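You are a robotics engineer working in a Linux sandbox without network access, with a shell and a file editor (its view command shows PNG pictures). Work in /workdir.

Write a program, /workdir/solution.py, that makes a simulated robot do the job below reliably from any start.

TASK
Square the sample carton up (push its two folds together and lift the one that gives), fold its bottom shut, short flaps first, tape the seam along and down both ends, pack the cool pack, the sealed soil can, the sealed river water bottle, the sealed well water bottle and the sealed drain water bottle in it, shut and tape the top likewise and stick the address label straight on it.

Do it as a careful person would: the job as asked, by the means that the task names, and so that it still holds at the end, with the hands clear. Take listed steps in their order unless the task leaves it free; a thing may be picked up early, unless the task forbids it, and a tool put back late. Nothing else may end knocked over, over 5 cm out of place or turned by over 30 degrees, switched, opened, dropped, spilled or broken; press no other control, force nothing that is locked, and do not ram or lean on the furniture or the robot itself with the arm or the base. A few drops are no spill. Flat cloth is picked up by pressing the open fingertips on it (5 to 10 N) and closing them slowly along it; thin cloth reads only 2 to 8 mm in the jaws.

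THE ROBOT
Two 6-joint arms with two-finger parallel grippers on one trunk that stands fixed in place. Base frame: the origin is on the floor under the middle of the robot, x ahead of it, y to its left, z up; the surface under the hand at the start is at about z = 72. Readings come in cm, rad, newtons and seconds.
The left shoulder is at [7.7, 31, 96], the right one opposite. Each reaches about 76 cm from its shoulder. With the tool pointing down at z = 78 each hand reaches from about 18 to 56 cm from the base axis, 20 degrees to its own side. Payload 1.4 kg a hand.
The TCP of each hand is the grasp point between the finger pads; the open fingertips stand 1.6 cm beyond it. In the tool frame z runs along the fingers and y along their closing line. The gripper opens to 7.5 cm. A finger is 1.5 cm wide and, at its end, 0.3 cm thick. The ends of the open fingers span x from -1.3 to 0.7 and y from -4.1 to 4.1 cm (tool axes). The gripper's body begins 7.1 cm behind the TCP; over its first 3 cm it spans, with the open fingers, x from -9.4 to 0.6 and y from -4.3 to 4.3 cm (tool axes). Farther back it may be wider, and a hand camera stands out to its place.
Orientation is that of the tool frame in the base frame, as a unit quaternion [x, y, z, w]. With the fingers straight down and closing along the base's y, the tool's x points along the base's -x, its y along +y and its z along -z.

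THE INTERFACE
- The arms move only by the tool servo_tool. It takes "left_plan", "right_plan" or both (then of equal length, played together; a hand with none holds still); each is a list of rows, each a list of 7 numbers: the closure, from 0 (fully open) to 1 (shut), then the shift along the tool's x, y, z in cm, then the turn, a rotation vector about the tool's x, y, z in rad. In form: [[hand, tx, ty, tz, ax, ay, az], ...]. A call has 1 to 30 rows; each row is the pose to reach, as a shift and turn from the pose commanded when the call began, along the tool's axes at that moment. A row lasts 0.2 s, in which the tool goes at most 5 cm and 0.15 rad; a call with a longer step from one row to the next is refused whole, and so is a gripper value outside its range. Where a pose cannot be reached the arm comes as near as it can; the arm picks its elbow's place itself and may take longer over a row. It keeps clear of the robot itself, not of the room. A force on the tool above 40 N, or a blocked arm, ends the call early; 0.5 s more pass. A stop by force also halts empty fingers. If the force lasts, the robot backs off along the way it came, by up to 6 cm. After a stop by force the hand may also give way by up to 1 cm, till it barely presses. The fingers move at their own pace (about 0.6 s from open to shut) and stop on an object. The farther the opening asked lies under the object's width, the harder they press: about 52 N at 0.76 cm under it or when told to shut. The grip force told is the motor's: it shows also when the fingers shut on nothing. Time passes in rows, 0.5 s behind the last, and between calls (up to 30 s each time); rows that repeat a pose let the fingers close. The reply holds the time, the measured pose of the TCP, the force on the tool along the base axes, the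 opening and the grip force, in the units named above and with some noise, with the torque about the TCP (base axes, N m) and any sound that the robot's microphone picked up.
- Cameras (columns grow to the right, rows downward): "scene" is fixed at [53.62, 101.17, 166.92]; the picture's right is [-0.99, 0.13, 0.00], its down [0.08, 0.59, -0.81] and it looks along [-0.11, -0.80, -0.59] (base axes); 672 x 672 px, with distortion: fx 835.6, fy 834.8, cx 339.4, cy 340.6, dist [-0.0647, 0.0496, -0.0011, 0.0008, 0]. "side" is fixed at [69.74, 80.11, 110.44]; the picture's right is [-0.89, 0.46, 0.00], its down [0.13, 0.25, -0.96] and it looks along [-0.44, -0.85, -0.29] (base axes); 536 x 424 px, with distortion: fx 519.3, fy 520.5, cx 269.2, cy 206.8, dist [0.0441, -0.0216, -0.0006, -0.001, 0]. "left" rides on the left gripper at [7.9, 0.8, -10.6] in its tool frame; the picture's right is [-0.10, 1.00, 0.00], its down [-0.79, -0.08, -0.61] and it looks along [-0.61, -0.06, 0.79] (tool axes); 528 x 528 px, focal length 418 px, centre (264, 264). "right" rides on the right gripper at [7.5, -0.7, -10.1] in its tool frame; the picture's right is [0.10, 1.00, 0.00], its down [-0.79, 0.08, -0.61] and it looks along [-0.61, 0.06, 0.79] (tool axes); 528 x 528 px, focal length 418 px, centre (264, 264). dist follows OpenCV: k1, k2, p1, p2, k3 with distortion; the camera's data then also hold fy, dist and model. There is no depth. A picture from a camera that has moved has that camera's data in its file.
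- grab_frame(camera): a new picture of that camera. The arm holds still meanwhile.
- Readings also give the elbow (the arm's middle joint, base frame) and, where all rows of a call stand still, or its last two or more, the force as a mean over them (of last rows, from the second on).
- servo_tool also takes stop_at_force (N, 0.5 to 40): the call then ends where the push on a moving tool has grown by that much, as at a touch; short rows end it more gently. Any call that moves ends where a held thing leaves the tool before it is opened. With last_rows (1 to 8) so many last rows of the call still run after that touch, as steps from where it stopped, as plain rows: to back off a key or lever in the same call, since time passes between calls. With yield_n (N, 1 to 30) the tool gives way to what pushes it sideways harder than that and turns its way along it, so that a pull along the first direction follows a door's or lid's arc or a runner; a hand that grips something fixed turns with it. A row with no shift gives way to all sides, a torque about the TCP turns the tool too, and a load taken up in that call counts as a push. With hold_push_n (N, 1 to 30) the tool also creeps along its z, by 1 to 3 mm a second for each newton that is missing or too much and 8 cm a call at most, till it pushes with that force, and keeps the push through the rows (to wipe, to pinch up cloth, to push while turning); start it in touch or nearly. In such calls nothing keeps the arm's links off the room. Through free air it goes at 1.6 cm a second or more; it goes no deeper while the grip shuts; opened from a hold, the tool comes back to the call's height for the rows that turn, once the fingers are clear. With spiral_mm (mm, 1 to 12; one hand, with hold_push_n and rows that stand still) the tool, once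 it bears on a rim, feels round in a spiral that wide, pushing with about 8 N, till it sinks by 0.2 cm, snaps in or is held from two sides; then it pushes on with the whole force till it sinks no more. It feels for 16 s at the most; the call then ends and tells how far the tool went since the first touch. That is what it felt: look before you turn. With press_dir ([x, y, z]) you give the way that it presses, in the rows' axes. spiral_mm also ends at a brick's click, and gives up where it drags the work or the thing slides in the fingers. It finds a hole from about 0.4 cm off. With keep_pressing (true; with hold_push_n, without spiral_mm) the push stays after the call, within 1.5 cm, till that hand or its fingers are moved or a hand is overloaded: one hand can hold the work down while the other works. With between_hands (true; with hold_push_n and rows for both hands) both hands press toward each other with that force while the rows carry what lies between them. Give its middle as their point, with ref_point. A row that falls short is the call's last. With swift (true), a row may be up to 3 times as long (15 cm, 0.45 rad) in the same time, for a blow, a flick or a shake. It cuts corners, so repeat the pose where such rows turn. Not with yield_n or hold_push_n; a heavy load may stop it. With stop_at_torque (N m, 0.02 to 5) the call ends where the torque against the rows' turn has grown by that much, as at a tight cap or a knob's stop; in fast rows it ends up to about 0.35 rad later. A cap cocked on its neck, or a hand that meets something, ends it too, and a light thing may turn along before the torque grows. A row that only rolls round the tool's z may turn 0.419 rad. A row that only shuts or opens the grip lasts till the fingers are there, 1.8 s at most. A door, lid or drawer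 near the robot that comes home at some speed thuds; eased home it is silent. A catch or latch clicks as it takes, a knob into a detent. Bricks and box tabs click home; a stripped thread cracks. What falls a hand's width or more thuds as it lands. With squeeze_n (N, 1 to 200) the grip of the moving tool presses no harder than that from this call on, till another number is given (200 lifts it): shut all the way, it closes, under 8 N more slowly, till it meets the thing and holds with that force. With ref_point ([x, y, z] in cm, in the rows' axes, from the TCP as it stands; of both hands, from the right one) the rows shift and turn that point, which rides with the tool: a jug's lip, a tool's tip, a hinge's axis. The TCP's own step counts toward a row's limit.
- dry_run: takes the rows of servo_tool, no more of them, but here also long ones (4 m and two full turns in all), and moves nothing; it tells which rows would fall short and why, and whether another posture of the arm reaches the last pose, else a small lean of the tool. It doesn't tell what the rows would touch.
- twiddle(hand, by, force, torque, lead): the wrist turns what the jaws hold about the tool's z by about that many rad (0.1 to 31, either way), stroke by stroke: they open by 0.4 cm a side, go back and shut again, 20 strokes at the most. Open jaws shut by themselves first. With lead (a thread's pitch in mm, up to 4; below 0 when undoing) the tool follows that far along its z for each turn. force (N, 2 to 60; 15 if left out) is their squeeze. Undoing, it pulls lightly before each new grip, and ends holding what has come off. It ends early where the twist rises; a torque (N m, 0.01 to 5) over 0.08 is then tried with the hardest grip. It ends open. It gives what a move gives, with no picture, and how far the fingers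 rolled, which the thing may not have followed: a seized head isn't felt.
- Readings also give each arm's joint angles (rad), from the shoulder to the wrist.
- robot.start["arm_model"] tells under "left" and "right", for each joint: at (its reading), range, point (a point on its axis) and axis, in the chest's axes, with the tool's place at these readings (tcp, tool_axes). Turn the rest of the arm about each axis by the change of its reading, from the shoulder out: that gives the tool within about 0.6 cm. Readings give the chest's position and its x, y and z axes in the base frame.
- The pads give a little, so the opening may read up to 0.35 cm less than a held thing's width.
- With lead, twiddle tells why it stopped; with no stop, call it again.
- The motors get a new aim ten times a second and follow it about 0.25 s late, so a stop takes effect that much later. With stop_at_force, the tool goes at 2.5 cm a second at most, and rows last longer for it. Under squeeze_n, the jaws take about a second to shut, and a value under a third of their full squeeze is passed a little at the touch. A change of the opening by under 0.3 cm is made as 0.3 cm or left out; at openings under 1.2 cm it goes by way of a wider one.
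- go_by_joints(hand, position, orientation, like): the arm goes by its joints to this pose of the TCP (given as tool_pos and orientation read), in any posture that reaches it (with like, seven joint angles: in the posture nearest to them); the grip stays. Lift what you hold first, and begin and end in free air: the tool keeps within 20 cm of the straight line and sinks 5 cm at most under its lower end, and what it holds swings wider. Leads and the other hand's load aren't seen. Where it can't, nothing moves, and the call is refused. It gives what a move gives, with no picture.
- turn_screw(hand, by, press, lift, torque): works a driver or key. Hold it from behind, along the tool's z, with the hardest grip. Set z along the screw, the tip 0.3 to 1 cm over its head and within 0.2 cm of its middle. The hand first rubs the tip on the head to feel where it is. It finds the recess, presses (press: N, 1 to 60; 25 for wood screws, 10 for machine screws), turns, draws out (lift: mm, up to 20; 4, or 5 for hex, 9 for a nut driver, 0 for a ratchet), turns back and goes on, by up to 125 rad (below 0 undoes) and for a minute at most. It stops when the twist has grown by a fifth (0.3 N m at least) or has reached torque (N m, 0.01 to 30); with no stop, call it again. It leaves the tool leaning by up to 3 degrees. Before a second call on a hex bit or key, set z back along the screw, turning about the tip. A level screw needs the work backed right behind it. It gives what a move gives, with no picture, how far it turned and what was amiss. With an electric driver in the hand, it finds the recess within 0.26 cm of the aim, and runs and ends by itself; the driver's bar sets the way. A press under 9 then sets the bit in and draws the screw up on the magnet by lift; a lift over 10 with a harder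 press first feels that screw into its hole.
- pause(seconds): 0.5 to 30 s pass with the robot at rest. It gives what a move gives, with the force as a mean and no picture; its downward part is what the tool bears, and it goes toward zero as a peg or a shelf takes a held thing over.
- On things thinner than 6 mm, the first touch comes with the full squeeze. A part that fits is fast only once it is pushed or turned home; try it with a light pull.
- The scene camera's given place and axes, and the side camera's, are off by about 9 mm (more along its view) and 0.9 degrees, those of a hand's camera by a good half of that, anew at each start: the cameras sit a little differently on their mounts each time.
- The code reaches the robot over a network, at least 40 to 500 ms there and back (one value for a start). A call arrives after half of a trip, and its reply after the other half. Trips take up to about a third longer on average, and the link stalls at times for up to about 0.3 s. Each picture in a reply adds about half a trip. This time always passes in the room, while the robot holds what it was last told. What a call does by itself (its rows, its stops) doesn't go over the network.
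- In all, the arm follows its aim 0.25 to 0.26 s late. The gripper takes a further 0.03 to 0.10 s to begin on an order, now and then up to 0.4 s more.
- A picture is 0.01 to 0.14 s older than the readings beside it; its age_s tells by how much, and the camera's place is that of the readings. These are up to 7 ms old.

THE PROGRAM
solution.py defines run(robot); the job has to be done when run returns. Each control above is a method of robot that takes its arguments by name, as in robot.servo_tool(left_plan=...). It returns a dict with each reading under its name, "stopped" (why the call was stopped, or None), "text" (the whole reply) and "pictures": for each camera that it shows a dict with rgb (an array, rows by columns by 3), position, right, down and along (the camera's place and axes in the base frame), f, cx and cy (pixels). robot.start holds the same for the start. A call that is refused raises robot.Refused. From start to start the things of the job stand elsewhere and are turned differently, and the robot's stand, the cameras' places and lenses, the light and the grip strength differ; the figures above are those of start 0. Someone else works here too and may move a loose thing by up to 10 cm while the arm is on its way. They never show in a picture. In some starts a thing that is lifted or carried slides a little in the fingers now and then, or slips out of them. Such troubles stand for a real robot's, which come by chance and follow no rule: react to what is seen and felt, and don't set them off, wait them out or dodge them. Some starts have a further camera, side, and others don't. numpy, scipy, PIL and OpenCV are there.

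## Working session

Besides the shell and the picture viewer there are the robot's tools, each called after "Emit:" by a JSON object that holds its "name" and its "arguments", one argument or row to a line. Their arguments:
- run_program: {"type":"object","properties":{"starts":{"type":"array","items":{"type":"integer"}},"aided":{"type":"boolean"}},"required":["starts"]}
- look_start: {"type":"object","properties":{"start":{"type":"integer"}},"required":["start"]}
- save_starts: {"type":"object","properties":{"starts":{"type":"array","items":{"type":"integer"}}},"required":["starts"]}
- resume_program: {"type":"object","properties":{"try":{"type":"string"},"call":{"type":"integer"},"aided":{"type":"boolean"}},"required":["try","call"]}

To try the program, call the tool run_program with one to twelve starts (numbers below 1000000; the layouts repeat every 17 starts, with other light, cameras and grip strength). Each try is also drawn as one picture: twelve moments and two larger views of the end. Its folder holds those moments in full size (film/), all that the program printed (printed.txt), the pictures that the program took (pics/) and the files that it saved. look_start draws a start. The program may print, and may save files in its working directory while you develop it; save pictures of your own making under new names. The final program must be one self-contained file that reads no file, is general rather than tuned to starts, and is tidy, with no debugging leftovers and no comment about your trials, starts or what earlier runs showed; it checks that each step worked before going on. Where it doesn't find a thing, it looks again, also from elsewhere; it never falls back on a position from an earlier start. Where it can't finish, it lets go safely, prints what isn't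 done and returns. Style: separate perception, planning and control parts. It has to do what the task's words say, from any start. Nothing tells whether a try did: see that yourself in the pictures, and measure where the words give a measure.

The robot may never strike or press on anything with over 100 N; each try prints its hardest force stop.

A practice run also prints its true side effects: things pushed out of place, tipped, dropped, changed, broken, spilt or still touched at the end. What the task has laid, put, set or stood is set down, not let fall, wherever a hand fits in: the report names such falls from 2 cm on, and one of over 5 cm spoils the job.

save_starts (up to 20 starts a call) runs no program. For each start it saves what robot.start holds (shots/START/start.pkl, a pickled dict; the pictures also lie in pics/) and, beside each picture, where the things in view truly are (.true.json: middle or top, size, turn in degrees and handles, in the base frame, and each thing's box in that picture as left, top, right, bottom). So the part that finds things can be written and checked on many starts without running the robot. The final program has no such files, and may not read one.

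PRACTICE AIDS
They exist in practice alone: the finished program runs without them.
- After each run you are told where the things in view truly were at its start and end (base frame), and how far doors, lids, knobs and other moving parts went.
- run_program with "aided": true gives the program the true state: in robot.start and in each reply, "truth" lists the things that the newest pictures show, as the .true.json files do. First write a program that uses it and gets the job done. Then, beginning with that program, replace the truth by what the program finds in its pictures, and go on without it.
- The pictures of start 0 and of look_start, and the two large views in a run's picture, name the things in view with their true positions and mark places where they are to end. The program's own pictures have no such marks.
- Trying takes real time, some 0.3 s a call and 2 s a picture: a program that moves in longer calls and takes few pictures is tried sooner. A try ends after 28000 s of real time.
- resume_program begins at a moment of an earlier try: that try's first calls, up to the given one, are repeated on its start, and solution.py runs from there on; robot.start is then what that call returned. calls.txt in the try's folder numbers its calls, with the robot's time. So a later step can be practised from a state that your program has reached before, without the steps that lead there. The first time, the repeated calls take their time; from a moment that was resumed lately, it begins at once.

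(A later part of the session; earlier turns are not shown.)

```bash
cd /workdir; cat src/c_control.py
```

```text
# =====================================================================================================
# Control
# =====================================================================================================

CREEP = 0.25                             # cm in a row: slow enough to touch hard things gently


class Stopped(Setback):
    """The robot ended a move early."""


class Load:
    """What a hand holds: its weight, its centre and covering spheres, in the tool frame."""

    def __init__(self, weight=0.0, centre=ZERO, spheres=np.zeros((0, 4))):
        self.weight, self.centre, self.spheres = weight, centre, spheres

    def wrench(self, rot):
        force = self.weight * Z + 0 * rot[..., 0]
        return np.concatenate([force, np.cross(rot @ self.centre / 100, force)], -1)


class Hands:
    """Moves both hands to true poses, allowing for the arms' offsets, softness and friction."""

    ROW_SHIFT, ROW_TURN, CALL_ROWS = 4.5, 0.14, 30

    def __init__(self, robot):
        self.robot, self.reading = robot, robot.start
        self.arms = {hand: Arm(hand) for hand in HANDS}
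        self.loads = {hand: Load() for hand in HANDS}
        self.drag = {hand: np.zeros(6) for hand in HANDS}       # -1..1: which way each joint last moved
        self.droop = {hand: np.zeros(6) for hand in HANDS}      # how far the joints rest off their command
        self.command = {hand: self.read_pose(hand) for hand in HANDS}
        self.targets = {hand: Target(*self.command[hand], FULL_GAP) for hand in HANDS}
        self.sounds = ''

    def call(self, name, **arguments):
        try:
            reply = getattr(self.robot, name)(**arguments)
        except self.robot.Refused as refusal:
            raise Setback(f'{name} was refused: {refusal}') from None
        if 'left_tool_pos' in reply:
            self.reading = reply
        self.sounds += reply['text']
        return reply

    # ---- readings

    def read_pose(self, hand):
        rot = Rotation.from_quat(self.reading[hand + '_orientation']).as_matrix()
        return np.array(self.reading[hand + '_tool_pos'], float), rot

    def read_joints(self, hand):
        return self.arms[hand].solve(*self.read_pose(hand))[0]

    def wrench(self, hand):
        target = self.targets[hand]
        return target.wrench + self.loads[hand].wrench(target.rot)

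    def joints(self, hand):
        q = self.read_joints(hand)
        return q + self.arms[hand].bending(q, self.wrench(hand), self.drag[hand])

    def pose(self, hand):
        """Where the hand truly is."""
        return Target(*self.arms[hand].pose(self.joints(hand)), self.gap(hand))

    def gap(self, hand):
        return float(self.reading[hand + '_finger_gap'])

    def lag(self, hand, offset=TIP):
        """How far a point of the tool has stayed off its target."""
        return self.pose(hand).point(offset) - self.targets[hand].point(offset)

    def spheres(self, hand):
        """Centres and radii that cover an arm and its load."""
        pose, held = self.pose(hand), self.loads[hand].spheres
        centres = self.arms[hand].spheres(self.joints(hand), self.gap(hand))
        return np.vstack([centres, pose.pos + held[:, :3] @ pose.rot.T]), np.r_[RADII, held[:, 3]]

    def heard(self, word):
        return word in self.sounds

    # ---- moves

    def adopt(self, hand):
        """Take the present pose as the hand's target."""
        pose = self.pose(hand)
        self.targets[hand] = Target(pose.pos, pose.rot, self.targets[hand].gap)

    def move(self, speed=2.0, turn_rate=7.0, ramp=3.0, rest=1, options=None, **ways):
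        """Go straight through each hand's way points, the hands in step.

        speed, turn_rate and ramp bound the cm, degrees and newtons of change in one row.
        """
        ways = {hand: way if isinstance(way, list) else [way] for hand, way in ways.items()}
        now = {hand: self.targets[hand] for hand in ways}
        paths = {hand: [] for hand in ways}
        for index in range(max(map(len, ways.values()))):
            ahead, rows = {}, 1
            for hand, way in ways.items():
                a, b = now[hand], way[min(index, len(way) - 1)]
                ahead[hand] = b if b.gap is not None else b.opened(a.gap)
                rows = max(rows, norm(b.pos - a.pos) / speed, norm(b.wrench[:3] - a.wrench[:3]) / ramp,
                           math.degrees(norm(to_rotvec(a.rot.T @ b.rot))) / turn_rate)
            rows = math.ceil(rows - 1e-6)
            for hand in ways:
                paths[hand] += [now[hand].toward(ahead[hand], (row + 1) / rows) for row in range(rows)]
            now = ahead
        self.play({hand: path + path[-1:] * rest for hand, path in paths.items()}, options)

    def follow(self, hand, postures, gap, pace=1.0):
        """Go through postures, straight in joint space."""
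        arm, path, self.droop[hand] = self.arms[hand], [], np.zeros(6)
        for a, b in zip(postures, postures[1:]):
            line = arm.pose(np.linspace(a, b, 8))[0]
            rows = math.ceil(max(np.abs(b - a).max() / 0.11, norm(np.diff(line, axis=0)).sum() / 3.5, 1) / pace)
            path += [Target(*arm.pose(a + (b - a) * min(1, row / rows)), gap) for row in range(1, rows + 2)]
        self.play({hand: path + path[-1:]})

    def grip(self, hand, gap, rest=2, **options):
        self.play({hand: [self.targets[hand].opened(gap)] * (1 + rest)}, options)

    def relax(self, *hands):
        """Let the hands' push fade."""
        self.move(**{hand: self.targets[hand].slack() for hand in hands})

    def settle(self, *hands, within=0.5):
        """In free air: learn how far the joints rest off their targets and make up for it."""
        off = [hand for hand in hands if norm(self.lag(hand)) > within]
        for hand in off:
            target = self.targets[hand]
            error = self.arms[hand].solve(target.pos, target.rot)[0] - self.joints(hand)
            self.droop[hand] = np.clip(self.droop[hand] + 0.6 * error, -0.03, 0.03)
        if off:
            self.move(**{hand: self.targets[hand] for hand in off})

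    def commands(self, hand, path):
        """The poses to ask for so that the soft arm comes to the path's targets."""
        arm, path = self.arms[hand], [self.targets[hand]] + path
        rots = np.array([target.rot for target in path])
        q = arm.solve(np.array([target.pos for target in path]), rots)[0]
        wrench = np.array([target.wrench for target in path]) + self.loads[hand].wrench(rots)
        drags = [self.drag[hand]]
        for step in np.diff(q, axis=0):
            drags.append(np.clip(drags[-1] + step / math.radians(0.4), -1, 1))
        self.drag[hand], drags = drags[-1], np.array(drags)
        q += arm.torques(q, wrench) / STIFFNESS + STICTION * drags + self.droop[hand] - arm.bending(q, wrench, drags)
        return list(zip(*arm.pose(np.clip(q[1:], JOINT_LOW + 0.01, JOINT_HIGH - 0.01))))

    def play(self, paths, options=None):
        """Send each hand's targets as rows; a row is split where its command would step too far."""
        wanted = {hand: self.commands(hand, path) for hand, path in paths.items()}
        now, rows = {hand: self.command[hand] for hand in paths}, []
        for index in range(len(next(iter(paths.values())))):
            steps = {hand: (wanted[hand][index][0] - pos, to_rotvec(rot.T @ wanted[hand][index][1]))
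                     for hand, (pos, rot) in now.items()}
            parts = math.ceil(max(1, *(max(norm(shift) / self.ROW_SHIFT, norm(twist) / self.ROW_TURN)
                                       for shift, twist in steps.values())))
            for share in np.arange(1, parts + 1) / parts:
                rows.append({hand: (pos + share * steps[hand][0], rot @ from_rotvec(share * steps[hand][1]),
                                    paths[hand][index]) for hand, (pos, rot) in now.items()})
            now = {hand: wanted[hand][index] for hand in paths}
        for first in range(0, len(rows), self.CALL_ROWS):
            self.send(rows[first:first + self.CALL_ROWS], options or {})

    def send(self, rows, options):
        plans = {}
        for hand in rows[0]:
            origin, axes = self.command[hand]
            plans[hand + '_plan'] = [
                [float(np.clip(1 - target.gap / FULL_GAP, 0, 1)), *((pos - origin) @ axes).tolist(),
                 *to_rotvec(axes.T @ rot).tolist()] for pos, rot, target in (row[hand] for row in rows)]
        reply = self.call('servo_tool', **plans, **options)
        for hand, (pos, rot, target) in rows[-1].items():
            self.command[hand], self.targets[hand] = (pos, rot), target
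        trouble = reply['stopped'] or next((key for key in reply if 'out of reach' in key), None)
        if trouble:
            for hand in rows[-1]:
                self.command[hand] = self.read_pose(hand)
                self.adopt(hand)
            raise Stopped(trouble)
```

```bash
cd /workdir; cat src/d_perception.py
```

```text
# =====================================================================================================
# Perception
# =====================================================================================================

def log_colours(rgb):
    """Per pixel: log of red over green, of blue over green, and of green."""
    logs = np.log(cv2.GaussianBlur(rgb.astype(np.float32), (0, 0), 0.8) + 4)
    return np.stack([logs[..., 0] - logs[..., 1], logs[..., 2] - logs[..., 1], logs[..., 1]], -1)


def table_colour(colours):
    """The colour of the green table top in this picture, or None if little of it shows."""
    red, blue, light = np.moveaxis(colours, -1, 0)
    green = (np.abs(red + blue + 0.38) < 0.22) & (np.abs(red - blue) < 0.4) & (light > 4.3)
    return np.median(colours[green], 0) if green.sum() > 8000 else None


def classify(colours):
    """Classes of pixels, from colours taken relative to the table's."""
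    red, blue, light = np.moveaxis(colours, -1, 0)
    violet = blue + 0.45 * red
    rules = [(RED, (red > 0.5) & (blue > -0.2)),
             (GREEN, (red < -0.24) & (blue < -0.12)),
             (BLUE, (blue > 0.36) & (violet > 0.34) & (red < 0.05)),
             (AZURE, (blue > 0.24) & (red < -0.17)),
             (CARD, (0.79 * red - 0.61 * blue > 0.23) & (blue < -0.1) & (light > -1.3)),
             (TABLE, (red + blue < 0.085) & (np.abs(red - blue) < 0.22) & (light > -0.9)),
             (DARK, light < -0.55),
             (PALE, light > 0.05)]
    return np.select([rule for _, rule in rules], [kind for kind, _ in rules], PLAIN).astype(np.uint8)


def camera_pose(data):
    left, _, right = np.linalg.svd(np.array([data['right'], data['down'], data['along']], float).T)
    return np.array(data['position'], float), left @ right


class Picture:
    """The classes of a picture's pixels, with the camera that took it."""

    def __init__(self, name, data, classes, posture):
        self.name, self.classes = name, classes
        self.posture = posture                  # of a hand: joint readings, wrench and drag
        self.pos, self.rot = camera_pose(data)
        self.focal = np.array([data['f'], data.get('fy', data['f'])], float)
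        self.centre = np.array([data['cx'], data['cy']], float)
        self.distortion = np.array(data.get('dist', np.zeros(5)), float)

    def depth(self, points):
        return (points - self.pos) @ self.rot[:, 2]

    def project(self, points):
        seen = (points - self.pos) @ self.rot
        xy = np.clip(seen[..., :2] / np.maximum(seen[..., 2:], 0.1), -3, 3)
        if self.distortion.any():
            k1, k2, p1, p2, k3 = self.distortion
            square = np.minimum((xy ** 2).sum(-1, keepdims=True), 1.2)
            xy = xy * (1 + square * (k1 + square * (k2 + square * k3)) + 2 * xy @ [[p2], [p1]]) + square * [p2, p1]
        return xy * self.focal + self.centre

    def sample(self, pixels):
        rows, columns = self.classes.shape
        x, y = np.moveaxis(np.rint(pixels).astype(int), -1, 0)
        inside = (x >= 0) & (x < columns) & (y >= 0) & (y < rows)
        return np.where(inside, self.classes[np.clip(y, 0, rows - 1), np.clip(x, 0, columns - 1)], HIDDEN)

    def classes_at(self, points):
        return np.where(self.depth(points) > 3, self.sample(self.project(points)), HIDDEN)

    def hide(self, centres, radii, only=SEEN):
        """Mark as hidden the pixels of some classes that these spheres cover."""
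        cover = np.zeros(self.classes.shape, np.uint8)
        for pixel, depth, radius in zip(self.project(centres), self.depth(centres), radii):
            if depth > radius + 0.5:
                cv2.circle(cover, tuple(int(x) for x in pixel), int(self.focal[0] * radius / depth), 1, -1)
        self.classes[(cover > 0) & among(self.classes, only)] = HIDDEN


def among(classes, wanted):
    return np.isin(np.arange(HIDDEN + 1), list(wanted))[classes]


BEAM_BALLS = patch((-6, 13.7), (-41.3, 41.3), 82.4, 3.0)


class Eyes:
    """Takes pictures and knows where the cameras truly are."""

    def __init__(self, hands):
        self.hands = hands
        self.told_mounts, self.reference = {}, {}
        self.mount_errors = {name: np.zeros(6) for name in (*HANDS, 'scene')}
        for hand in HANDS:
            pos, rot = hands.read_pose(hand)
            eye, axes = camera_pose(hands.reading['pictures'][hand])
            self.told_mounts[hand] = (eye - pos) @ rot, rot.T @ axes
        self.told_mounts['scene'] = camera_pose(hands.reading['pictures']['scene'])

    def mount(self, name):
        """A hand camera's pose in its tool frame, or the scene camera's in the base frame."""
        (pos, rot), error = self.told_mounts[name], self.mount_errors[name]
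        return pos + error[:3], rot @ from_rotvec(error[3:])

    def aim_cameras(self, pictures):
        """Give the pictures their cameras' true poses."""
        for name in self.told_mounts:
            own = [picture for picture in pictures if picture.name == name]
            pos, rot = (np.array([part] * len(own)) for part in self.mount(name))
            if own and name in HANDS:
                arm, (q, wrench, drag) = self.hands.arms[name], np.stack([picture.posture for picture in own], 1)
                origin, axes = arm.pose(q + arm.bending(q, wrench, drag))
                pos, rot = origin + apply(axes, pos), axes @ rot
            for picture, pose in zip(own, zip(pos, rot)):
                picture.pos, picture.rot = pose

    def take(self, name):
        data = self.hands.call('grab_frame', camera=name)['pictures'][name]
        colours = log_colours(data['rgb'])
        reference = table_colour(colours)
        if reference is not None:
            self.reference.setdefault(name, []).append(reference)
        reference = np.median(self.reference.get(name, [[-0.08, -0.14, 5.05]]), 0)
        posture = None
        if name in HANDS:
            (eye, axes), (offset, tilt) = camera_pose(data), self.told_mounts[name]
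            joints = self.hands.arms[name].solve(eye - axes @ tilt.T @ offset, axes @ tilt.T)[0]
            posture = np.array([joints, self.hands.wrench(name), self.hands.drag[name]])
        picture = Picture(name, data, classify(colours - reference), posture)
        self.aim_cameras([picture])
        self.hide_robot(picture)
        return picture

    def hide_robot(self, picture):
        picture.hide(BEAM_BALLS, np.full(len(BEAM_BALLS), 5.0), DULL)
        for hand in HANDS:
            centres, radii = (part[:len(RADII)] for part in self.hands.spheres(hand))
            picture.hide(centres, radii + (0.7 if hand == picture.name else 2.5), DULL)
            if hand != picture.name:
                picture.hide(centres[len(HAND):], radii[len(HAND):] + 1, {PALE})


# ---- searching by pattern

class Survey:
    """What a set of pictures shows on level planes over a square of the table."""

    CELL = 0.4

    def __init__(self, pictures, middle, reach):
        self.pictures, self.planes = pictures, {}
        self.corner, self.size = np.asarray(middle[:2]) - reach, int(2 * reach / self.CELL) + 1
        self.points = self.CELL * np.stack(np.indices((self.size, self.size)), -1) + self.corner

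    def votes(self, height, wanted):
        """From -1 to 1 for each cell: whether the pictures that see it show these classes there."""
        if height not in self.planes:
            points = np.dstack([self.points, np.full(self.points.shape[:2], TABLE_Z + height)])
            self.planes[height] = np.array([picture.classes_at(points) for picture in self.pictures], np.uint8)
        classes = self.planes[height]
        seen = (classes != HIDDEN).sum(0)
        return ((2 * among(classes, wanted).sum(0) - seen) / np.maximum(seen, 1)).astype(np.float32)

    def search(self, thing, yaws=None, allowed=None):
        """The place where the thing's pattern fits best, and how well, up to 1."""
        if yaws is None:
            yaws = np.arange(0, thing.period, 6) if thing.period else [0]
        pad = int(34 / self.CELL)
        maps = [np.pad(self.votes(points[0, 2], wanted), pad) for points, wanted in thing.pattern]
        best = None, -1.0
        for yaw in yaws:
            score = np.zeros((self.size, self.size), np.float32)
            for (points, _), votes in zip(thing.pattern, maps):
                shifts = pad + np.rint(points @ spin(2, math.radians(yaw)).T / self.CELL).astype(int)
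                score += sum(votes[i:i + self.size, j:j + self.size] for i, j, _ in shifts) / len(points)
            score = cv2.blur(score, (3, 3)) / len(maps)
            if allowed is not None:
                score[~allowed] = -1
            cell = np.unravel_index(score.argmax(), score.shape)
            if score[cell] > best[1]:
                best = Place(*self.points[cell], yaw), float(score[cell])
        return best


# ---- measuring by outline

class Edges:
    """Points on a model's outline, each matched to an edge in a picture."""

    SPACING = 5

    def __init__(self, picture, pieces, inside, outside, reach):
        """pieces: convex sets of points, base frame; reach: how far (cm) to look for the edges."""
        self.picture = picture
        vertices = np.vstack(pieces)
        self.ends, self.shares, self.normals = self.trace(pieces)
        self.expected = len(self.shares)
        pixels = picture.project(self.points(vertices))
        span = int(np.clip(reach * picture.focal[0] / max(picture.depth(vertices.mean(0)), 8), 3, 90))
        steps = np.arange(-span - 6, span + 4)
        classes = picture.sample(pixels[:, None] + steps[:, None] * self.normals[:, None])
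        within, beyond = among(classes, inside), among(classes, outside)

        def window(mask, shift):
            return mask[:, 6 + shift:7 + shift + 2 * span]

        found = (window(beyond, 0) & window(beyond, 1) & window(beyond, 2) & ~window(beyond, -1)
                 & (sum(window(within, -k).astype(int) for k in range(1, 7)) >= 3))
        gaps = sum((~window(within, -k)).astype(int) for k in (1, 2))
        nearest = np.where(found, np.abs(steps[6:-3] - 0.5), 1e3).argmin(1)
        rows = np.arange(len(nearest))
        good = found[rows, nearest]
        offsets = steps[6:-3][nearest] - 0.5 - 0.5 * gaps[rows, nearest]
        self.visible = int((classes[:, span + 2:span + 11] != HIDDEN).all(1).sum())
        self.pixels = (pixels + offsets[:, None] * self.normals)[good]
        self.ends, self.shares, self.normals = self.ends[good], self.shares[good], self.normals[good]

    def trace(self, pieces):
        """Sample the outline of the pieces: vertex pairs, shares between them, outward normals."""
        cover = np.zeros(self.picture.classes.shape, np.uint8)
        ends, shares, normals, pixels, first = [], [], [], [], 0
        for piece in pieces:
            if self.picture.depth(piece).min() > 2:
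                flat = self.picture.project(piece)
                hull = cv2.convexHull(flat.astype(np.float32), returnPoints=False)[:, 0]
                cv2.fillConvexPoly(cover, np.rint(flat[hull] * 8).astype(np.int32), 1, shift=3)
                walked = np.r_[0, np.cumsum(norm(flat[np.roll(hull, -1)] - flat[hull]))]
                marks = (np.arange(max(12, int(walked[-1] / self.SPACING))) + 0.5)
                side, share = np.divmod(np.interp(marks * walked[-1] / len(marks), walked, range(len(walked))), 1)
                a, b = hull[side.astype(int) % len(hull)], np.roll(hull, -1)[side.astype(int) % len(hull)]
                along = unit(flat[b] - flat[a] + 1e-9)
                ends.append(first + np.c_[a, b])
                shares.append(share)
                normals.append(np.c_[along[:, 1], -along[:, 0]])
                pixels.append(flat[a] + share[:, None] * (flat[b] - flat[a]))
            first += len(piece)
        if not ends:
            return np.zeros((0, 2), int), np.zeros(0), np.zeros((0, 2))
        ends, shares, normals, pixels = (np.concatenate(part) for part in (ends, shares, normals, pixels))
        x, y = np.rint(pixels + 2 * normals).astype(int).T
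        free = (x >= 0) & (x < cover.shape[1]) & (y >= 0) & (y < cover.shape[0])
        free[free] = cover[y[free], x[free]] == 0
        return ends[free], shares[free], normals[free]

    def points(self, vertices):
        a, b = vertices[self.ends[:, 0]], vertices[self.ends[:, 1]]
        return a + self.shares[:, None] * (b - a)

    def errors(self, vertices):
        """How far (pixels) the model's outline lies off the matched edges."""
        return ((self.picture.project(self.points(vertices)) - self.pixels) * self.normals).sum(-1)


def fit_outlines(shape, start, spread, pictures, reaches=(1.2, 0.6, 0.4)):
    """Fit a model to the edges in the pictures.

    shape(numbers) gives the outlines as a Thing has them, in the base frame; `spread` tells how far
    each number may lie off `start`. Returns the numbers and the share of the outline that fits.
    """
    start, spread = np.array(start, float), np.array(spread, float)
    steps, quality = np.zeros(len(start)), 0.0
    for reach in reaches:
        matches = [[Edges(picture, *outline, reach) for picture in pictures]
                   for outline in shape(start + steps * spread)]

        def errors(trial):
            outlines = shape(start + trial * spread)
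            return np.concatenate([edges.errors(np.vstack(outline[0])) for outline, row in zip(outlines, matches)
                                   for edges in row])

        steps = least_squares(lambda trial: np.r_[errors(trial), 2 * trial], steps, loss='cauchy',
                              f_scale=max(1.5, 3 * reach), max_nfev=12).x
        visible = sum(edges.visible for row in matches for edges in row)
        quality = (np.abs(errors(steps)) < 3).sum() / max(visible, 10)
    return start + steps * spread, quality


def placed_outlines(thing, numbers):
    place = Place(*numbers)
    return [([place.world(piece) for piece in pieces], *classes) for pieces, *classes in thing.outlines]


def measure(thing, place, pictures, spread=1.0):
    """Refine a thing's place by its outline."""
    numbers, quality = fit_outlines(lambda trial: placed_outlines(thing, trial), place.numbers,
                                    [spread, spread, 6 * spread if thing.period else 1e-3], pictures)
    return Place(*numbers), quality


def silhouette(picture, pieces, scale):
    cover = np.zeros(np.array(picture.classes.shape) // scale, np.uint8)
    for flat, depths in zip(picture.project(pieces), picture.depth(pieces)):
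        if depths.min() > 2:
            hull = cv2.convexHull(np.rint((flat + 0.5) * 8 / scale - 4).astype(np.int32))
            cv2.fillConvexPoly(cover, hull, 1, shift=3)
    return cover


def locate_box(box, pictures, spread, scale=3):
    """The box whose silhouette and outline fit the pictures, and the share of the outline that does.

    spread: how far each of the box's numbers may have changed.
    """
    start, spread = box.numbers, np.array(spread, float)
    votes = [np.select([picture.classes == CARD, among(picture.classes, {DARK, HIDDEN})], [1.0, 0.0], -1.0)
             * (scale * max(10, picture.depth(box.place.at(0, 0, 10))) / picture.focal[0]) ** 2 for picture in pictures]
    votes = [cv2.resize(vote, tuple(np.array(vote.shape[::-1]) // scale), interpolation=cv2.INTER_AREA) for vote in votes]

    def area(steps):
        pieces = np.array(box.like(start + steps * spread).pieces())
        return sum((vote * silhouette(picture, pieces, scale)).sum()
                   for picture, vote in zip(pictures, votes)) - 2 * steps @ steps

    steps = np.zeros(len(start))
    best, moves = area(steps), np.eye(len(start))[spread > 0]
    for size in (1, 0.5, 0.25, 0.12):
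        for _ in range(8):
            before = best
            for move in np.vstack([moves, -moves]) * size:
                trial = area(steps + move)
                if trial > best:
                    best, steps = trial, steps + move
            if best == before:
                break
    numbers, quality = fit_outlines(lambda trial: [(box.like(trial).pieces(), {CARD}, SEEN - {CARD, DARK})],
                                    start + steps * spread, spread / 2, pictures)
    return box.like(numbers), quality


def find_table(survey):
    """The rectangle of the table top, with u pointing away from the robot."""
    green = cv2.morphologyEx((survey.votes(0.0, {TABLE}) > 0.3).astype(np.uint8), cv2.MORPH_OPEN, np.ones((5, 5)))
    _, labels = cv2.connectedComponents(green)
    areas = np.bincount(labels[norm(survey.points) < 80]) * survey.CELL ** 2
    top = survey.points[np.isin(labels, 1 + np.flatnonzero(areas[1:] > 60))]
    if not len(top):
        raise Setback('no table in sight')
    centre, sizes, angle = cv2.minAreaRect(top.astype(np.float32))
    return Table(Place(*centre, wrap(angle + (90 if sizes[0] > sizes[1] else 0), 180)), np.sort(sizes) / 2)


# ---- calibration

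OFFSET_SPREAD = np.radians([1.0, 1.0, 1.3, 2.4, 2.2, 2.4])
MOUNT_SPREAD = np.r_[[0.45] * 3, np.radians([0.35] * 3)]
FINGER_ENDS = np.array([[0.5, -4.0, 1.6], [0.5, 4.0, 1.6]])       # open, as the hand's camera sees them


def finger_ends(pictures):
    """The pixels of the open fingers' ends, which alone stay put in all pictures of a hand."""
    still = np.all([among(picture.classes, DULL | {HIDDEN}) for picture in pictures], 0).astype(np.uint8)
    _, labels = cv2.connectedComponents(cv2.morphologyEx(still, cv2.MORPH_OPEN, np.ones((3, 3))))
    ends = []
    for columns in (slice(60, 250), slice(280, 470)):
        y, x = np.nonzero(labels[150:300, columns] == labels[-20, labels.shape[1] // 2])
        ends.append([columns.start + x[y < y.min() + 4].mean(), 150 + y.min()] if len(y) else [np.nan] * 2)
    return np.array(ends)


def sight(thing, picture):
    """Where one uncalibrated picture shows a thing whose place is roughly known, or None."""
    yaws = thing.place.yaw + np.arange(-12, 13, 3) if thing.period else None
    survey = Survey([picture], thing.place.origin, 6 + thing.radius)
    place, score = survey.search(thing, yaws, norm(survey.points - thing.place.origin[:2]) < 6)
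    if score < (0.3 if thing.period else 0.55):
        return None
    place, quality = measure(thing, place, [picture])
    return place if quality > 0.6 else None


def consensus(thing, surveys):
    """The place on which most of the single pictures' surveys agree, or None."""
    finds = [(place, score) for place, score in (survey.search(thing) for survey in surveys) if score > 0.5]
    groups = [[(other, score) for other, score in finds if other.distance(place) < 6] for place, _ in finds]
    if not groups:
        return None
    group = max(groups, key=lambda members: sum(score ** 2 for _, score in members))
    return Place(*np.median([place.origin[:2] for place, _ in group], 0))


def calibrate(eyes, pictures, sightings):
    """Find the joints' offsets, the cameras' mounts and the things' places that explain the sightings.

    sightings: (thing, picture, the place where that picture alone shows the thing).
    """
    arms = eyes.hands.arms
    things = list(dict.fromkeys(thing for thing, _, _ in sightings))
    own = {hand: [picture for picture in pictures if picture.name == hand] for hand in HANDS}
    fingers = {hand: (own[hand][0], finger_ends(own[hand])) for hand in HANDS}
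    starts = np.array([thing.place.numbers for thing in things])
    spread = np.concatenate([OFFSET_SPREAD] * 2 + [MOUNT_SPREAD] * 2 + [2 * MOUNT_SPREAD]
                            + [[10, 10, 20]] * len(things))
    matches = [(thing, Edges(picture, *placed_outlines(thing, place.numbers)[0], 0.6))
               for thing, picture, place in sightings]

    def adopt(steps):
        parts = (steps * spread)[:30].reshape(5, 6)
        arms[LEFT].offset, arms[RIGHT].offset = parts[:2]
        eyes.mount_errors = dict(zip((*HANDS, 'scene'), parts[2:]))
        eyes.aim_cameras(pictures)
        for thing, numbers in zip(things, starts + (steps * spread)[30:].reshape(-1, 3)):
            thing.place = Place(*numbers)

    def errors(steps):
        adopt(steps)
        vertices = {thing: thing.place.world(np.vstack(thing.outlines[0][0])) for thing in things}
        parts = [edges.errors(vertices[thing]) for thing, edges in matches]
        for hand, (picture, pixels) in fingers.items():
            pos, rot = eyes.mount(hand)
            seen = (FINGER_ENDS - pos) @ rot
            parts.append(np.nan_to_num(seen[:, :2] / seen[:, 2:] * picture.focal + picture.centre - pixels).ravel())
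        return parts

    # The errors along one outline go together, so a long outline counts as a few points. An outline
    # that stays far off, as when its thing was moved meanwhile, loses its weight.
    steps = np.zeros(len(spread))
    for tolerance in (60, 12, 4, 2.5):
        weights = np.concatenate([np.full(len(part), (len(part) + 1) ** -0.3 / (1 + (part / tolerance) ** 2).mean())
                                  for part in errors(steps) if len(part)])
        steps = least_squares(lambda trial: np.r_[weights * np.concatenate(errors(trial)), trial], steps,
                              max_nfev=3).x
    return float(np.median(np.abs(np.concatenate(errors(steps)))))
```

```bash
cd /workdir; cat src/e_planning.py src/f_motions.py
```

```text
# =====================================================================================================
# Planning
# =====================================================================================================

PARKED = np.array([-0.6, 0.0, 1.35, 1.1, 1.57, 0.0])
RANDOM = np.random.default_rng(1)
PAST_TIP = np.flatnonzero(FROM_TIP > 2.4)                           # spheres that must never touch the work
TAPER = np.clip(FROM_TIP / 10, 0.3, 1)[PAST_TIP]                    # near the tips less room will do
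JOINT_SWEEP = np.array([45, 45, 38, 24, 18, 10.0])                  # cm that the hand goes for one rad


class World:
    """Everything on the table, as last seen."""

    def __init__(self):
        self.table = None
        self.leaflet, self.feeder, self.gun, self.carton = Leaflet(), make_feeder(), make_gun(), make_flat_carton()
        self.bottles = [make_bottle(f'{water} water bottle', colour)
                        for water, colour in (('river', BLUE), ('well', GREEN), ('drain', RED))]
        self.items, self.packed = [make_cool_pack(), make_can()] + self.bottles, []

    def things(self):
        return [self.leaflet, self.feeder, self.gun, self.carton] + self.items

    def fixtures(self):
        """The obstacles that have to stay where they are."""
        return self.solids(self.carton, *self.items)

    def solids(self, *without):
        """All obstacles but these things. Until the leaflet is found, all space at its height is one."""
        if self.leaflet.place is None:
            return [Solid([60, 0, TABLE_Z], [200, 200, Leaflet.HEIGHT + 1])]
        return self.table.surroundings() + [solid for thing in self.things() if thing.place is not None
                                            and thing not in without for solid in thing.solids()]


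def room_left(arm, q, gap, solids, other=None, held=()):
    """How much room (cm) an arm has in these postures; only the fingertips may touch the table.

    `other` holds the other arm's spheres, `held` those of a load in the tool frame.
    """
    spheres = arm.spheres(q, gap)
    room = [trunk_clearance(spheres) - 1.5, clearance(spheres, RADII, solids),
            ((spheres[..., PAST_TIP, 2] - RADII[PAST_TIP] - TABLE_Z) / TAPER).min(-1)]
    if other is not None:
        room.append(separation(spheres, RADII, *other))
    if len(held):
        pos, rot = arm.pose(q)
        load = pos[..., None, :] + held[:, :3] @ np.swapaxes(rot, -1, -2)
        links = slice(len(HAND) + 4, None)
        room += [clearance(load, held[:, 3], [*solids, *TRUNK, *SHOULDERS]),
                 (load[..., 2] - held[:, 3] - TABLE_Z).min(-1),
                 separation(load, held[:, 3], spheres[..., links, :], RADII[links])]
        if other is not None:
            room.append(separation(load, held[:, 3], *other))
    return np.min(room, 0)


def room_at_work(pos, rot, gap, work):
    """How much room a hand has at solids that only its fingertips may touch."""
    own = PAST_TIP < len(HAND)
    spheres, radii = hand_spheres(pos, rot, gap)[..., PAST_TIP[own], :], RADII[PAST_TIP[own]]
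    return np.min([((solid.distance(spheres) - radii) / TAPER[own]).min(-1) for solid in work], 0)


def ease(arm, pos, rot, gap, solids, **conditions):
    """Like room_left, for poses of the tool; nearness to the joints' limits counts as lack of room."""
    q, leeway = arm.solve(pos, rot)
    room, gap = np.array(20 * leeway), np.broadcast_to(gap, leeway.shape).ravel()
    able = np.flatnonzero(leeway > 0)
    for batch in np.array_split(able, 1 + len(able) // 800) if len(able) else ():
        room.flat[batch] = np.minimum(room.flat[batch],
                                      room_left(arm, q.reshape(-1, 6)[batch], gap[batch], solids, **conditions))
    return room


def plan_route(arm, start, goal, room, wanted=3.0):
    """Postures from start to goal between which `room` (a function of postures) stays ample."""
    ends = np.array([start, goal])
    end_room = np.minimum(room(ends), wanted) - 0.4

    def slack(q):
        away = (np.abs(q[..., None, :] - ends) * JOINT_SWEEP).max(-1)
        outward = arm.chain(q)[0][..., 4, :] - arm.base
        radial = (outward * heading(np.degrees(arm.sign * q[..., 0]))).sum(-1)
        return np.minimum(room(q) - np.minimum(wanted, (end_room + 0.1 * away).min(-1)), radial - 6)

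    def free(a, b):
        line = np.linspace(a, b, 3 + int(norm((b - a) * JOINT_SWEEP) / 1.5))
        return slack(line[::6]).min() > 0 and slack(line).min() > 0

    if free(start, goal):
        return [start, goal]
    nodes = [ends]
    for pos, rot in zip(*arm.pose(ends)):
        shifts = grid((0, 4, 9, 16), (0, 4, 9, 16))[1:] @ [Z, -rot[:, 2]]
        q, leeway = arm.solve(pos + shifts, rot)
        nodes.append(q[leeway > 0.02])
    for spread in (0.15, 0.3, 0.6):
        nodes.append(start + RANDOM.uniform(-0.2, 1.2, (90, 1)) * (goal - start) + RANDOM.normal(0, spread, (90, 6))
                     - spread * np.array([0, 0.8, 0.3, 0, 0, 0]))
    nodes = np.vstack(nodes)
    nodes = nodes[((slack(nodes) > 0) & (arm.leeway(nodes) > 0.05)) | (np.arange(len(nodes)) < 2)]
    cost, checked = norm((nodes[:, None] - nodes) * JOINT_SWEEP) + 6, set()
    cost[0, 1] = cost[1, 0] = np.inf
    for _ in range(700):
        before = dijkstra(cost, indices=1, return_predecessors=True)[1]
        if before[0] < 0:
            break
        route = [0]
        while route[-1] != 1:
            route.append(before[route[-1]])
        for a, b in zip(route, route[1:]):
            if (a, b) not in checked and not free(nodes[a], nodes[b]):
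                cost[a, b] = cost[b, a] = np.inf
                break
            checked.add((a, b))
        else:
            return list(nodes[route])
    if wanted > 1.6:
        return plan_route(arm, start, goal, room, wanted / 2)
    raise Setback('no free way for the arm')


# ---- views

def in_sight(eyes, points, solids):
    """Whether no solid stands between each eye (n, 3) and each point (m, 3)."""
    shares = np.linspace(0.05, 0.9, 18)[:, None]
    lines = eyes[:, None, None] + shares * (points[:, None] - eyes[:, None, None])
    return clearance(lines, 0.0, [*solids, *TRUNK, *SHOULDERS]) > 0.6


def image_points(arm, mount, q, points):
    """Where points (m, 3) fall in a hand's camera: x / z, y / z and z, for each posture."""
    pos, rot = arm.pose(q)
    seen = (points - (pos + rot @ mount[0])[:, None]) @ (rot @ mount[1])
    return np.concatenate([seen[..., :2] / np.maximum(seen[..., 2:], 1), seen[..., 2:]], -1)


def sample_views(arm, mount, points, distances, solids, other, count=3000, lowest=35):
    """Free postures whose camera looks at one of the points, and which of the points each one sees."""
    rise = np.degrees(np.arcsin(RANDOM.uniform(sin(lowest), 1, count)))
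    axes = aim(RANDOM.uniform(0, 360, count), rise, RANDOM.uniform(0, 360, count))
    eye = RANDOM.choice(points, count) - RANDOM.uniform(*distances, (count, 1)) * axes[..., 2]
    rot = axes @ spin(0, -0.22) @ mount[1].T
    pos = eye - rot @ mount[0]
    free = ease(arm, pos, rot, FULL_GAP, solids, other=other) > 3.5
    q = arm.solve(pos[free], rot[free])[0]
    x, y, depth = np.moveaxis(image_points(arm, mount, q, points), -1, 0)
    framed = (depth > 10) & (np.abs(x) < 0.54) & (y > -0.54) & (y < np.where(np.abs(x) < 0.17, 0.2, -0.15))
    return q, framed, eye[free]


def calibration_views(arm, mount, landmarks, solids, other, count):
    """Postures whose views of the landmarks tell the most about the joints' offsets."""
    q, seen, eyes = sample_views(arm, mount, landmarks, (22, 48), solids, other)
    seen &= in_sight(eyes, landmarks, solids)
    base = image_points(arm, mount, q, landmarks)
    changes = [image_points(arm, mount, q + step, landmarks) for step in np.diag(OFFSET_SPREAD)]
    changes += [image_points(arm, mount, q, landmarks + shift) for shift in (X, Y)]
    slopes = (np.stack(changes, -1) - base[..., None])[:, :, :2] * (300 * seen[..., None, None])
    news, known, chosen = np.einsum('nmia,nmib->nab', slopes, slopes), np.eye(8), []
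    for _ in range(min(count, len(q))):
        best = np.trace(np.linalg.inv(known + news)[:, :6, :6] * np.outer(*[OFFSET_SPREAD * JOINT_SWEEP] * 2),
                        axis1=1, axis2=2).argmin()
        chosen.append(q[best])
        known, news[best] = known + news[best], 0
    return sorted(chosen, key=lambda posture: posture[5])


# ---- the hands' motions

HOME = Place()
PAD = np.array([0.0, 0.0, 0.8])          # between the pads, near the fingertips


class Motion:
    """A step of one hand. way(subject, *style) gives its targets; the styles come best first."""

    def __init__(self, hand, way, *choices):
        self.hand, self.way, self.styles = hand, way, list(itertools.product(*choices))

    def rate(self, arm, subject, solids, frames=(HOME,), work=(), **conditions):
        """For each frame by which the subject may be moved: the best style and the room along its way."""
        ways = [self.way(subject, *style) for style in self.styles]
        pos, rot, gap = (np.array([[getattr(target, part) for target in way] for way in ways])
                         for part in ('pos', 'rot', 'gap'))
        rooms = np.tile(1.5 + room_at_work(pos, rot, gap, work).min(-1) if work else np.full(len(ways), 9.0),
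                        (len(frames), 1))
        fit = rooms[0] > min(1.5, rooms.max() - 0.5)
        origins = np.array([frame.origin for frame in frames])[:, None, None]
        axes = np.array([frame.rot for frame in frames])[:, None, None]
        for batch in np.array_split(np.arange(len(frames)), min(len(frames), 1 + len(frames) * pos.size // 30000)):
            poses = origins[batch] + apply(axes[batch], pos[fit] - HOME.origin), axes[batch] @ rot[fit]
            cells = np.ix_(batch, fit)
            rooms[cells] = np.minimum(rooms[cells], ease(arm, *poses, gap[fit], solids, **conditions).min(-1))
        best = (np.minimum(rooms, 3) - 0.4 * np.linspace(0, 1, len(ways)) - 99 * ~fit).argmax(-1)
        return [self.styles[index] for index in best], rooms[np.arange(len(frames)), best]

    def sweep(self, subject, style):
        """The spheres of the hand along its way."""
        centres = np.vstack([hand_spheres(target.pos, target.rot, target.gap) for target in self.way(subject, *style)])
        return np.c_[centres, np.resize(HAND[:, 3], len(centres))]


def finger(side, gap):
    """The end of one open finger, in the tool frame."""
    return TIP + side * gap / 2 * Y


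# Squaring up. The subject is the flat carton's place.

def stop_fold(flat, lean, dip, roll):
    rot = turn(flat.u, lean) @ flat.aim(0, dip, roll)
    return [Target.tip(flat.at(FLAT_ENDS[0] + u, 0, height), rot, 0) for u, height in ((-2.4, 4), (-2.4, 0), (0.2, 0))]


def fold_arc(flat, angle, radius):
    return flat.at(HALF_LENGTH + radius * cos(angle), 0, radius * sin(angle))


def lift_fold(flat, lean, dip, roll):
    points = [flat.at(FLAT_ENDS[1] + 2.4, 0, height) for height in (4, 0)]
    points += [fold_arc(flat, angle, 15.8) for angle in (0, 55, 110)] + [fold_arc(flat, 40, 21)]
    return [Target.tip(point, turn(flat.u, lean) @ flat.aim(180, dip, roll), 0) for point in points]


STOP_FOLD = Motion(LEFT, stop_fold, (0, 18, -18, 36), (52, 62), (90, -90))
LIFT_FOLD = Motion(RIGHT, lift_fold, (0, 18, -18, 36), (52, 62), (90, -90))

# Standing up. The fingers fork the upper wall's flap, the lower one lifts it, then both pinch it.

FORK_DEPTH = 3.8


def raised_flap(box, tilt, dip, skew, roll):
    """The hand at the flap while the tube is tipped up about its far end."""
    rise, reach = 2 * HALF_WIDTH * sin(box.shear), 2 * FLAT_SIDE - FORK_DEPTH
    point = box.place.at(1.4 * HALF_WIDTH * cos(box.shear), FLAT_SIDE - reach * cos(tilt) + rise * sin(tilt),
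                         reach * sin(tilt) + rise * cos(tilt))
    gap = 0.9 + 1.15 * FORK_DEPTH * sin(max(0, dip - tilt))
    rot = turn(box.place.u, -dip) @ box.place.aim(90 + skew, 0, roll)
    return Target.tip(point, rot, gap, finger(-np.sign(roll), gap))


def fork_flap(box, dip, skew, roll):
    hooked = raised_flap(box, 0, dip, skew, roll)
    under = hooked.opened(hooked.gap + 2.2).shifted(-0.5 * Z)
    outside = under.shifted(-(FORK_DEPTH + 2) * box.place.v)
    return [outside.raised(7), outside, under] + [raised_flap(box, tilt, max(dip, tilt), skew, roll)
                                                  for tilt in (0, 12, 24, 36, 48)]


def lying_like(box):
    """The lying tube that would become this standing one if it were tipped up on the spot."""
    foot = box.place.world(-HALF_WIDTH * heading(box.shear))
    return Box(Place(*foot[:2], box.place.yaw).moved(v=-FLAT_SIDE), box.shear, lying=True)


def carry_stages(lying, standing):
    """The tube's places and tilts while it is brought, still leaning, to where it shall stand."""
    goal = lying_like(standing).place
    return [(lying.at(lying.place.toward(goal, share).moved(v=-back)), tilt)
            for share, back, tilt in ((0, 0, 48), (0.2, 2, 48), (0.5, 2, 58), (0.8, 1, 70), (1, 0, 78))]


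def carry_tube(lying, standing, skew, roll):
    return [raised_flap(box, tilt, tilt, skew, roll).opened(0) for box, tilt in carry_stages(lying, standing)]


FORK_STYLES = (35, 48, 60), (0, 25, -25), (90, -90)
FORK_FLAP = {hand: Motion(hand, fork_flap, *FORK_STYLES) for hand in HANDS}

# Folding. The subject is the standing box.

END = {LEFT: LEFT_END, RIGHT: RIGHT_END}
OUTWARD = {LEFT: -1, RIGHT: 1}


def pinch_end(box, hand):
    """A short flap between the fingers. The two hands stand askew, so that a push squares the tube."""
    place, sign = box.place, OUTWARD[hand]
    point = place.at(sign * HALF_LENGTH, 0, box.top + 5.4) + (2 * sign - 1) * heading(place.yaw + box.shear)
    return Target.tip(point, place.aim(box.shear, 52), 0)


def on_short_flap(box, hand, angle, head, roll, radius=6.2):
    """The shut fingertips on a short flap, and the way to push."""
    point, push = box.on_flap(END[hand], angle, radius, proud=0.5)
    rot = box.place.aim(END[hand] + 180 - OUTWARD[hand] * head, np.interp(angle, (0, 90, 110), (48, 66, 72)), roll)
    return Target.tip(point, rot, 0), push


def fold_short(hand):
    return lambda box, head, roll: [on_short_flap(box, hand, angle, head, roll)[0] for angle in (-20, 45, 108)]


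def back_wall(hand):
    def way(box, head, dip, roll):
        sign = OUTWARD[hand]
        rot = box.place.aim(END[hand] + 180 - sign * head, dip, roll)
        return [Target.tip(box.place.at(sign * (HALF_LENGTH + off), 0, box.top - 2.2 + up), rot, 0)
                for off, up in ((4, 2), (0.5, 0))]
    return way


FOLD_SHORT = {hand: Motion(hand, fold_short(hand), (0, 20, 40, 55, 70), (0, 30, -30, 60, -60)) for hand in HANDS}
BACK_WALL = {hand: Motion(hand, back_wall(hand), (0, 25, 50, 70), (28, 40, 55), (0, 60, -60)) for hand in HANDS}

SKI = np.array([-4.95, 0, -1.2])         # the middle of the fingers' slanted edge


def ski(box, head, lean):
    """The fingers' slanted edge comes down across both short flaps."""
    rot = turn(box.place.u, lean) @ box.place.aim(head, 90 + 31.6)
    return [Target.tip(box.place.at(0, -2.6, box.top + height), rot, 0, SKI) for height in (10, -0.7)]


def on_long_flap(box, side, angle, dip=10, inward=2.5):
    """The hand that pinches a long flap at its left end and turns with it."""
    sign = 1 if side == FAR_SIDE else -1
    point = box.on_flap(side, angle, 5.8, sign * (HALF_LENGTH - 0.35 - inward))[0]
    return Target.tip(point, turn(box.place.u, sign * angle) @ box.place.aim(0, dip), 0)


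def roll_long(side):
    return lambda box, dip: [on_long_flap(box, side, 0, dip, -3).opened(4.5)] + [
        on_long_flap(box, side, angle, dip) for angle in (0, 40, 75 if box.on_flaps else 60)]


def over_long_flap(box, side, angle, u, rot, gap=0.0):
    point, push = box.on_flap(side, angle, 5.9, -u if side == FAR_SIDE else u, 0.5)
    return Target.tip(point, rot, gap, finger(1, gap)), push


def shut_long(side, u):
    return lambda box, head, dip: [over_long_flap(box, side, angle, u, box.place.aim(head, dip))[0]
                                   for angle in (15, 90)]


SKI_ON = Motion(RIGHT, ski, (0, 180), (0, 8, 15))
ROLL_LONG = {side: Motion(LEFT, roll_long(side), (12, 20, 28)) for side in (FAR_SIDE, NEAR_SIDE)}
SHUT_LONG = {LEFT: Motion(LEFT, shut_long(FAR_SIDE, -5), (0,), (35, 45)),
             RIGHT: Motion(RIGHT, shut_long(NEAR_SIDE, 1), (135, 110, 90), (45, 60))}



def reach_in(box):
    """The farthest poses for packing."""
    return [Target.tip(box.place.at(u, 0, height + lift), box.place.aim(0, dip), 5)
            for u, height, dip in ((0, 1, 90), (-9.2, 6.8, 100)) for lift in (0, 19)]


REACH_IN = Motion(RIGHT, reach_in)

# Taping, from the right end to the left.

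GUN_GRIP = Target([-5.2, -1.7, -0.6], aim(0, 75, 180), 0)           # in the gun's frame
TAPE_DOWN, START_LEAN, END_LEAN, CUT_LEAN = 4.8, 10, 58, 36
ROLLER_U = HALF_LENGTH + BOARD / 2 + ROLLER_RADIUS


def in_hand(grip, points):
    return (points - grip.pos) @ grip.rot


def gun_load(grip=GUN_GRIP):
    return Load(4.0, in_hand(grip, 2.5 * X), np.c_[in_hand(grip, GUN_SPHERES[:, :3]), GUN_SPHERES[:, 3]])


def roller_at(box, u, height, lean, force=ZERO, grip=GUN_GRIP):
    """The hand when the roller's middle is here, over the seam, and the handle leans the way it goes."""
    axes = box.place.rot @ np.array([sin(lean) * X - cos(lean) * Z, cos(lean) * X + sin(lean) * Z, -Y]).T
    roller = in_hand(grip, ROLLER)
    return Target.tip(box.place.at(u, 0, box.top + height), axes @ grip.rot, 0, roller).pushing(force, at=roller)


def tape_seam(box):
    return [roller_at(box, *stop) for stop in (
        (ROLLER_U + 3, -TAPE_DOWN, START_LEAN), (ROLLER_U, 4, START_LEAN), (-ROLLER_U, 2, END_LEAN),
        (-ROLLER_U - 1, -TAPE_DOWN, END_LEAN), (-ROLLER_U - 3, -TAPE_DOWN, CUT_LEAN))]


def pin_down(box, u, head, dip, roll):
    return [Target.tip(box.place.at(u, 5.2, box.top + height), box.place.aim(head, dip, roll), 0) for height in (5, 0)]


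TAPE_SEAM = Motion(RIGHT, tape_seam)
PIN_DOWN = Motion(LEFT, pin_down, (2, -2), (-45, -65, -85), (55, 40), (0, 45, -45))

# Turning over, between two fingertips on the left wall and one on the right wall.

DRIVE_GAP = 5.5


def drive(axis, twist, dip):
    """The left hand at a point of the left wall, turned about the box's length."""
    return Target.tip(axis.at(-HALF_LENGTH - 0.5), turn(axis.u, twist) @ axis.aim(0, dip), DRIVE_GAP)


def drive_turn(box, dip, middle):
    return [drive(box.place, middle + twist, dip).raised(height)
            for twist, height in ((-45, 8.3), (45, 6.5), (0, 15.5))]


def pivot(box, head, dip, roll):
    rot = box.place.aim(180 - head, dip, roll)
    return [Target.tip(box.place.at(HALF_LENGTH + off, 0, height), rot, 0)
            for off, height in ((3, 12), (0.5, 6.5), (0.5, 15.5))]


DRIVE = Motion(LEFT, drive_turn, (25, 30, 35), (0, 10, -10))
PIVOT = Motion(RIGHT, pivot, (20, 35, 50, 65), (30, 45, 55), (0, 30, 60, 90))
```

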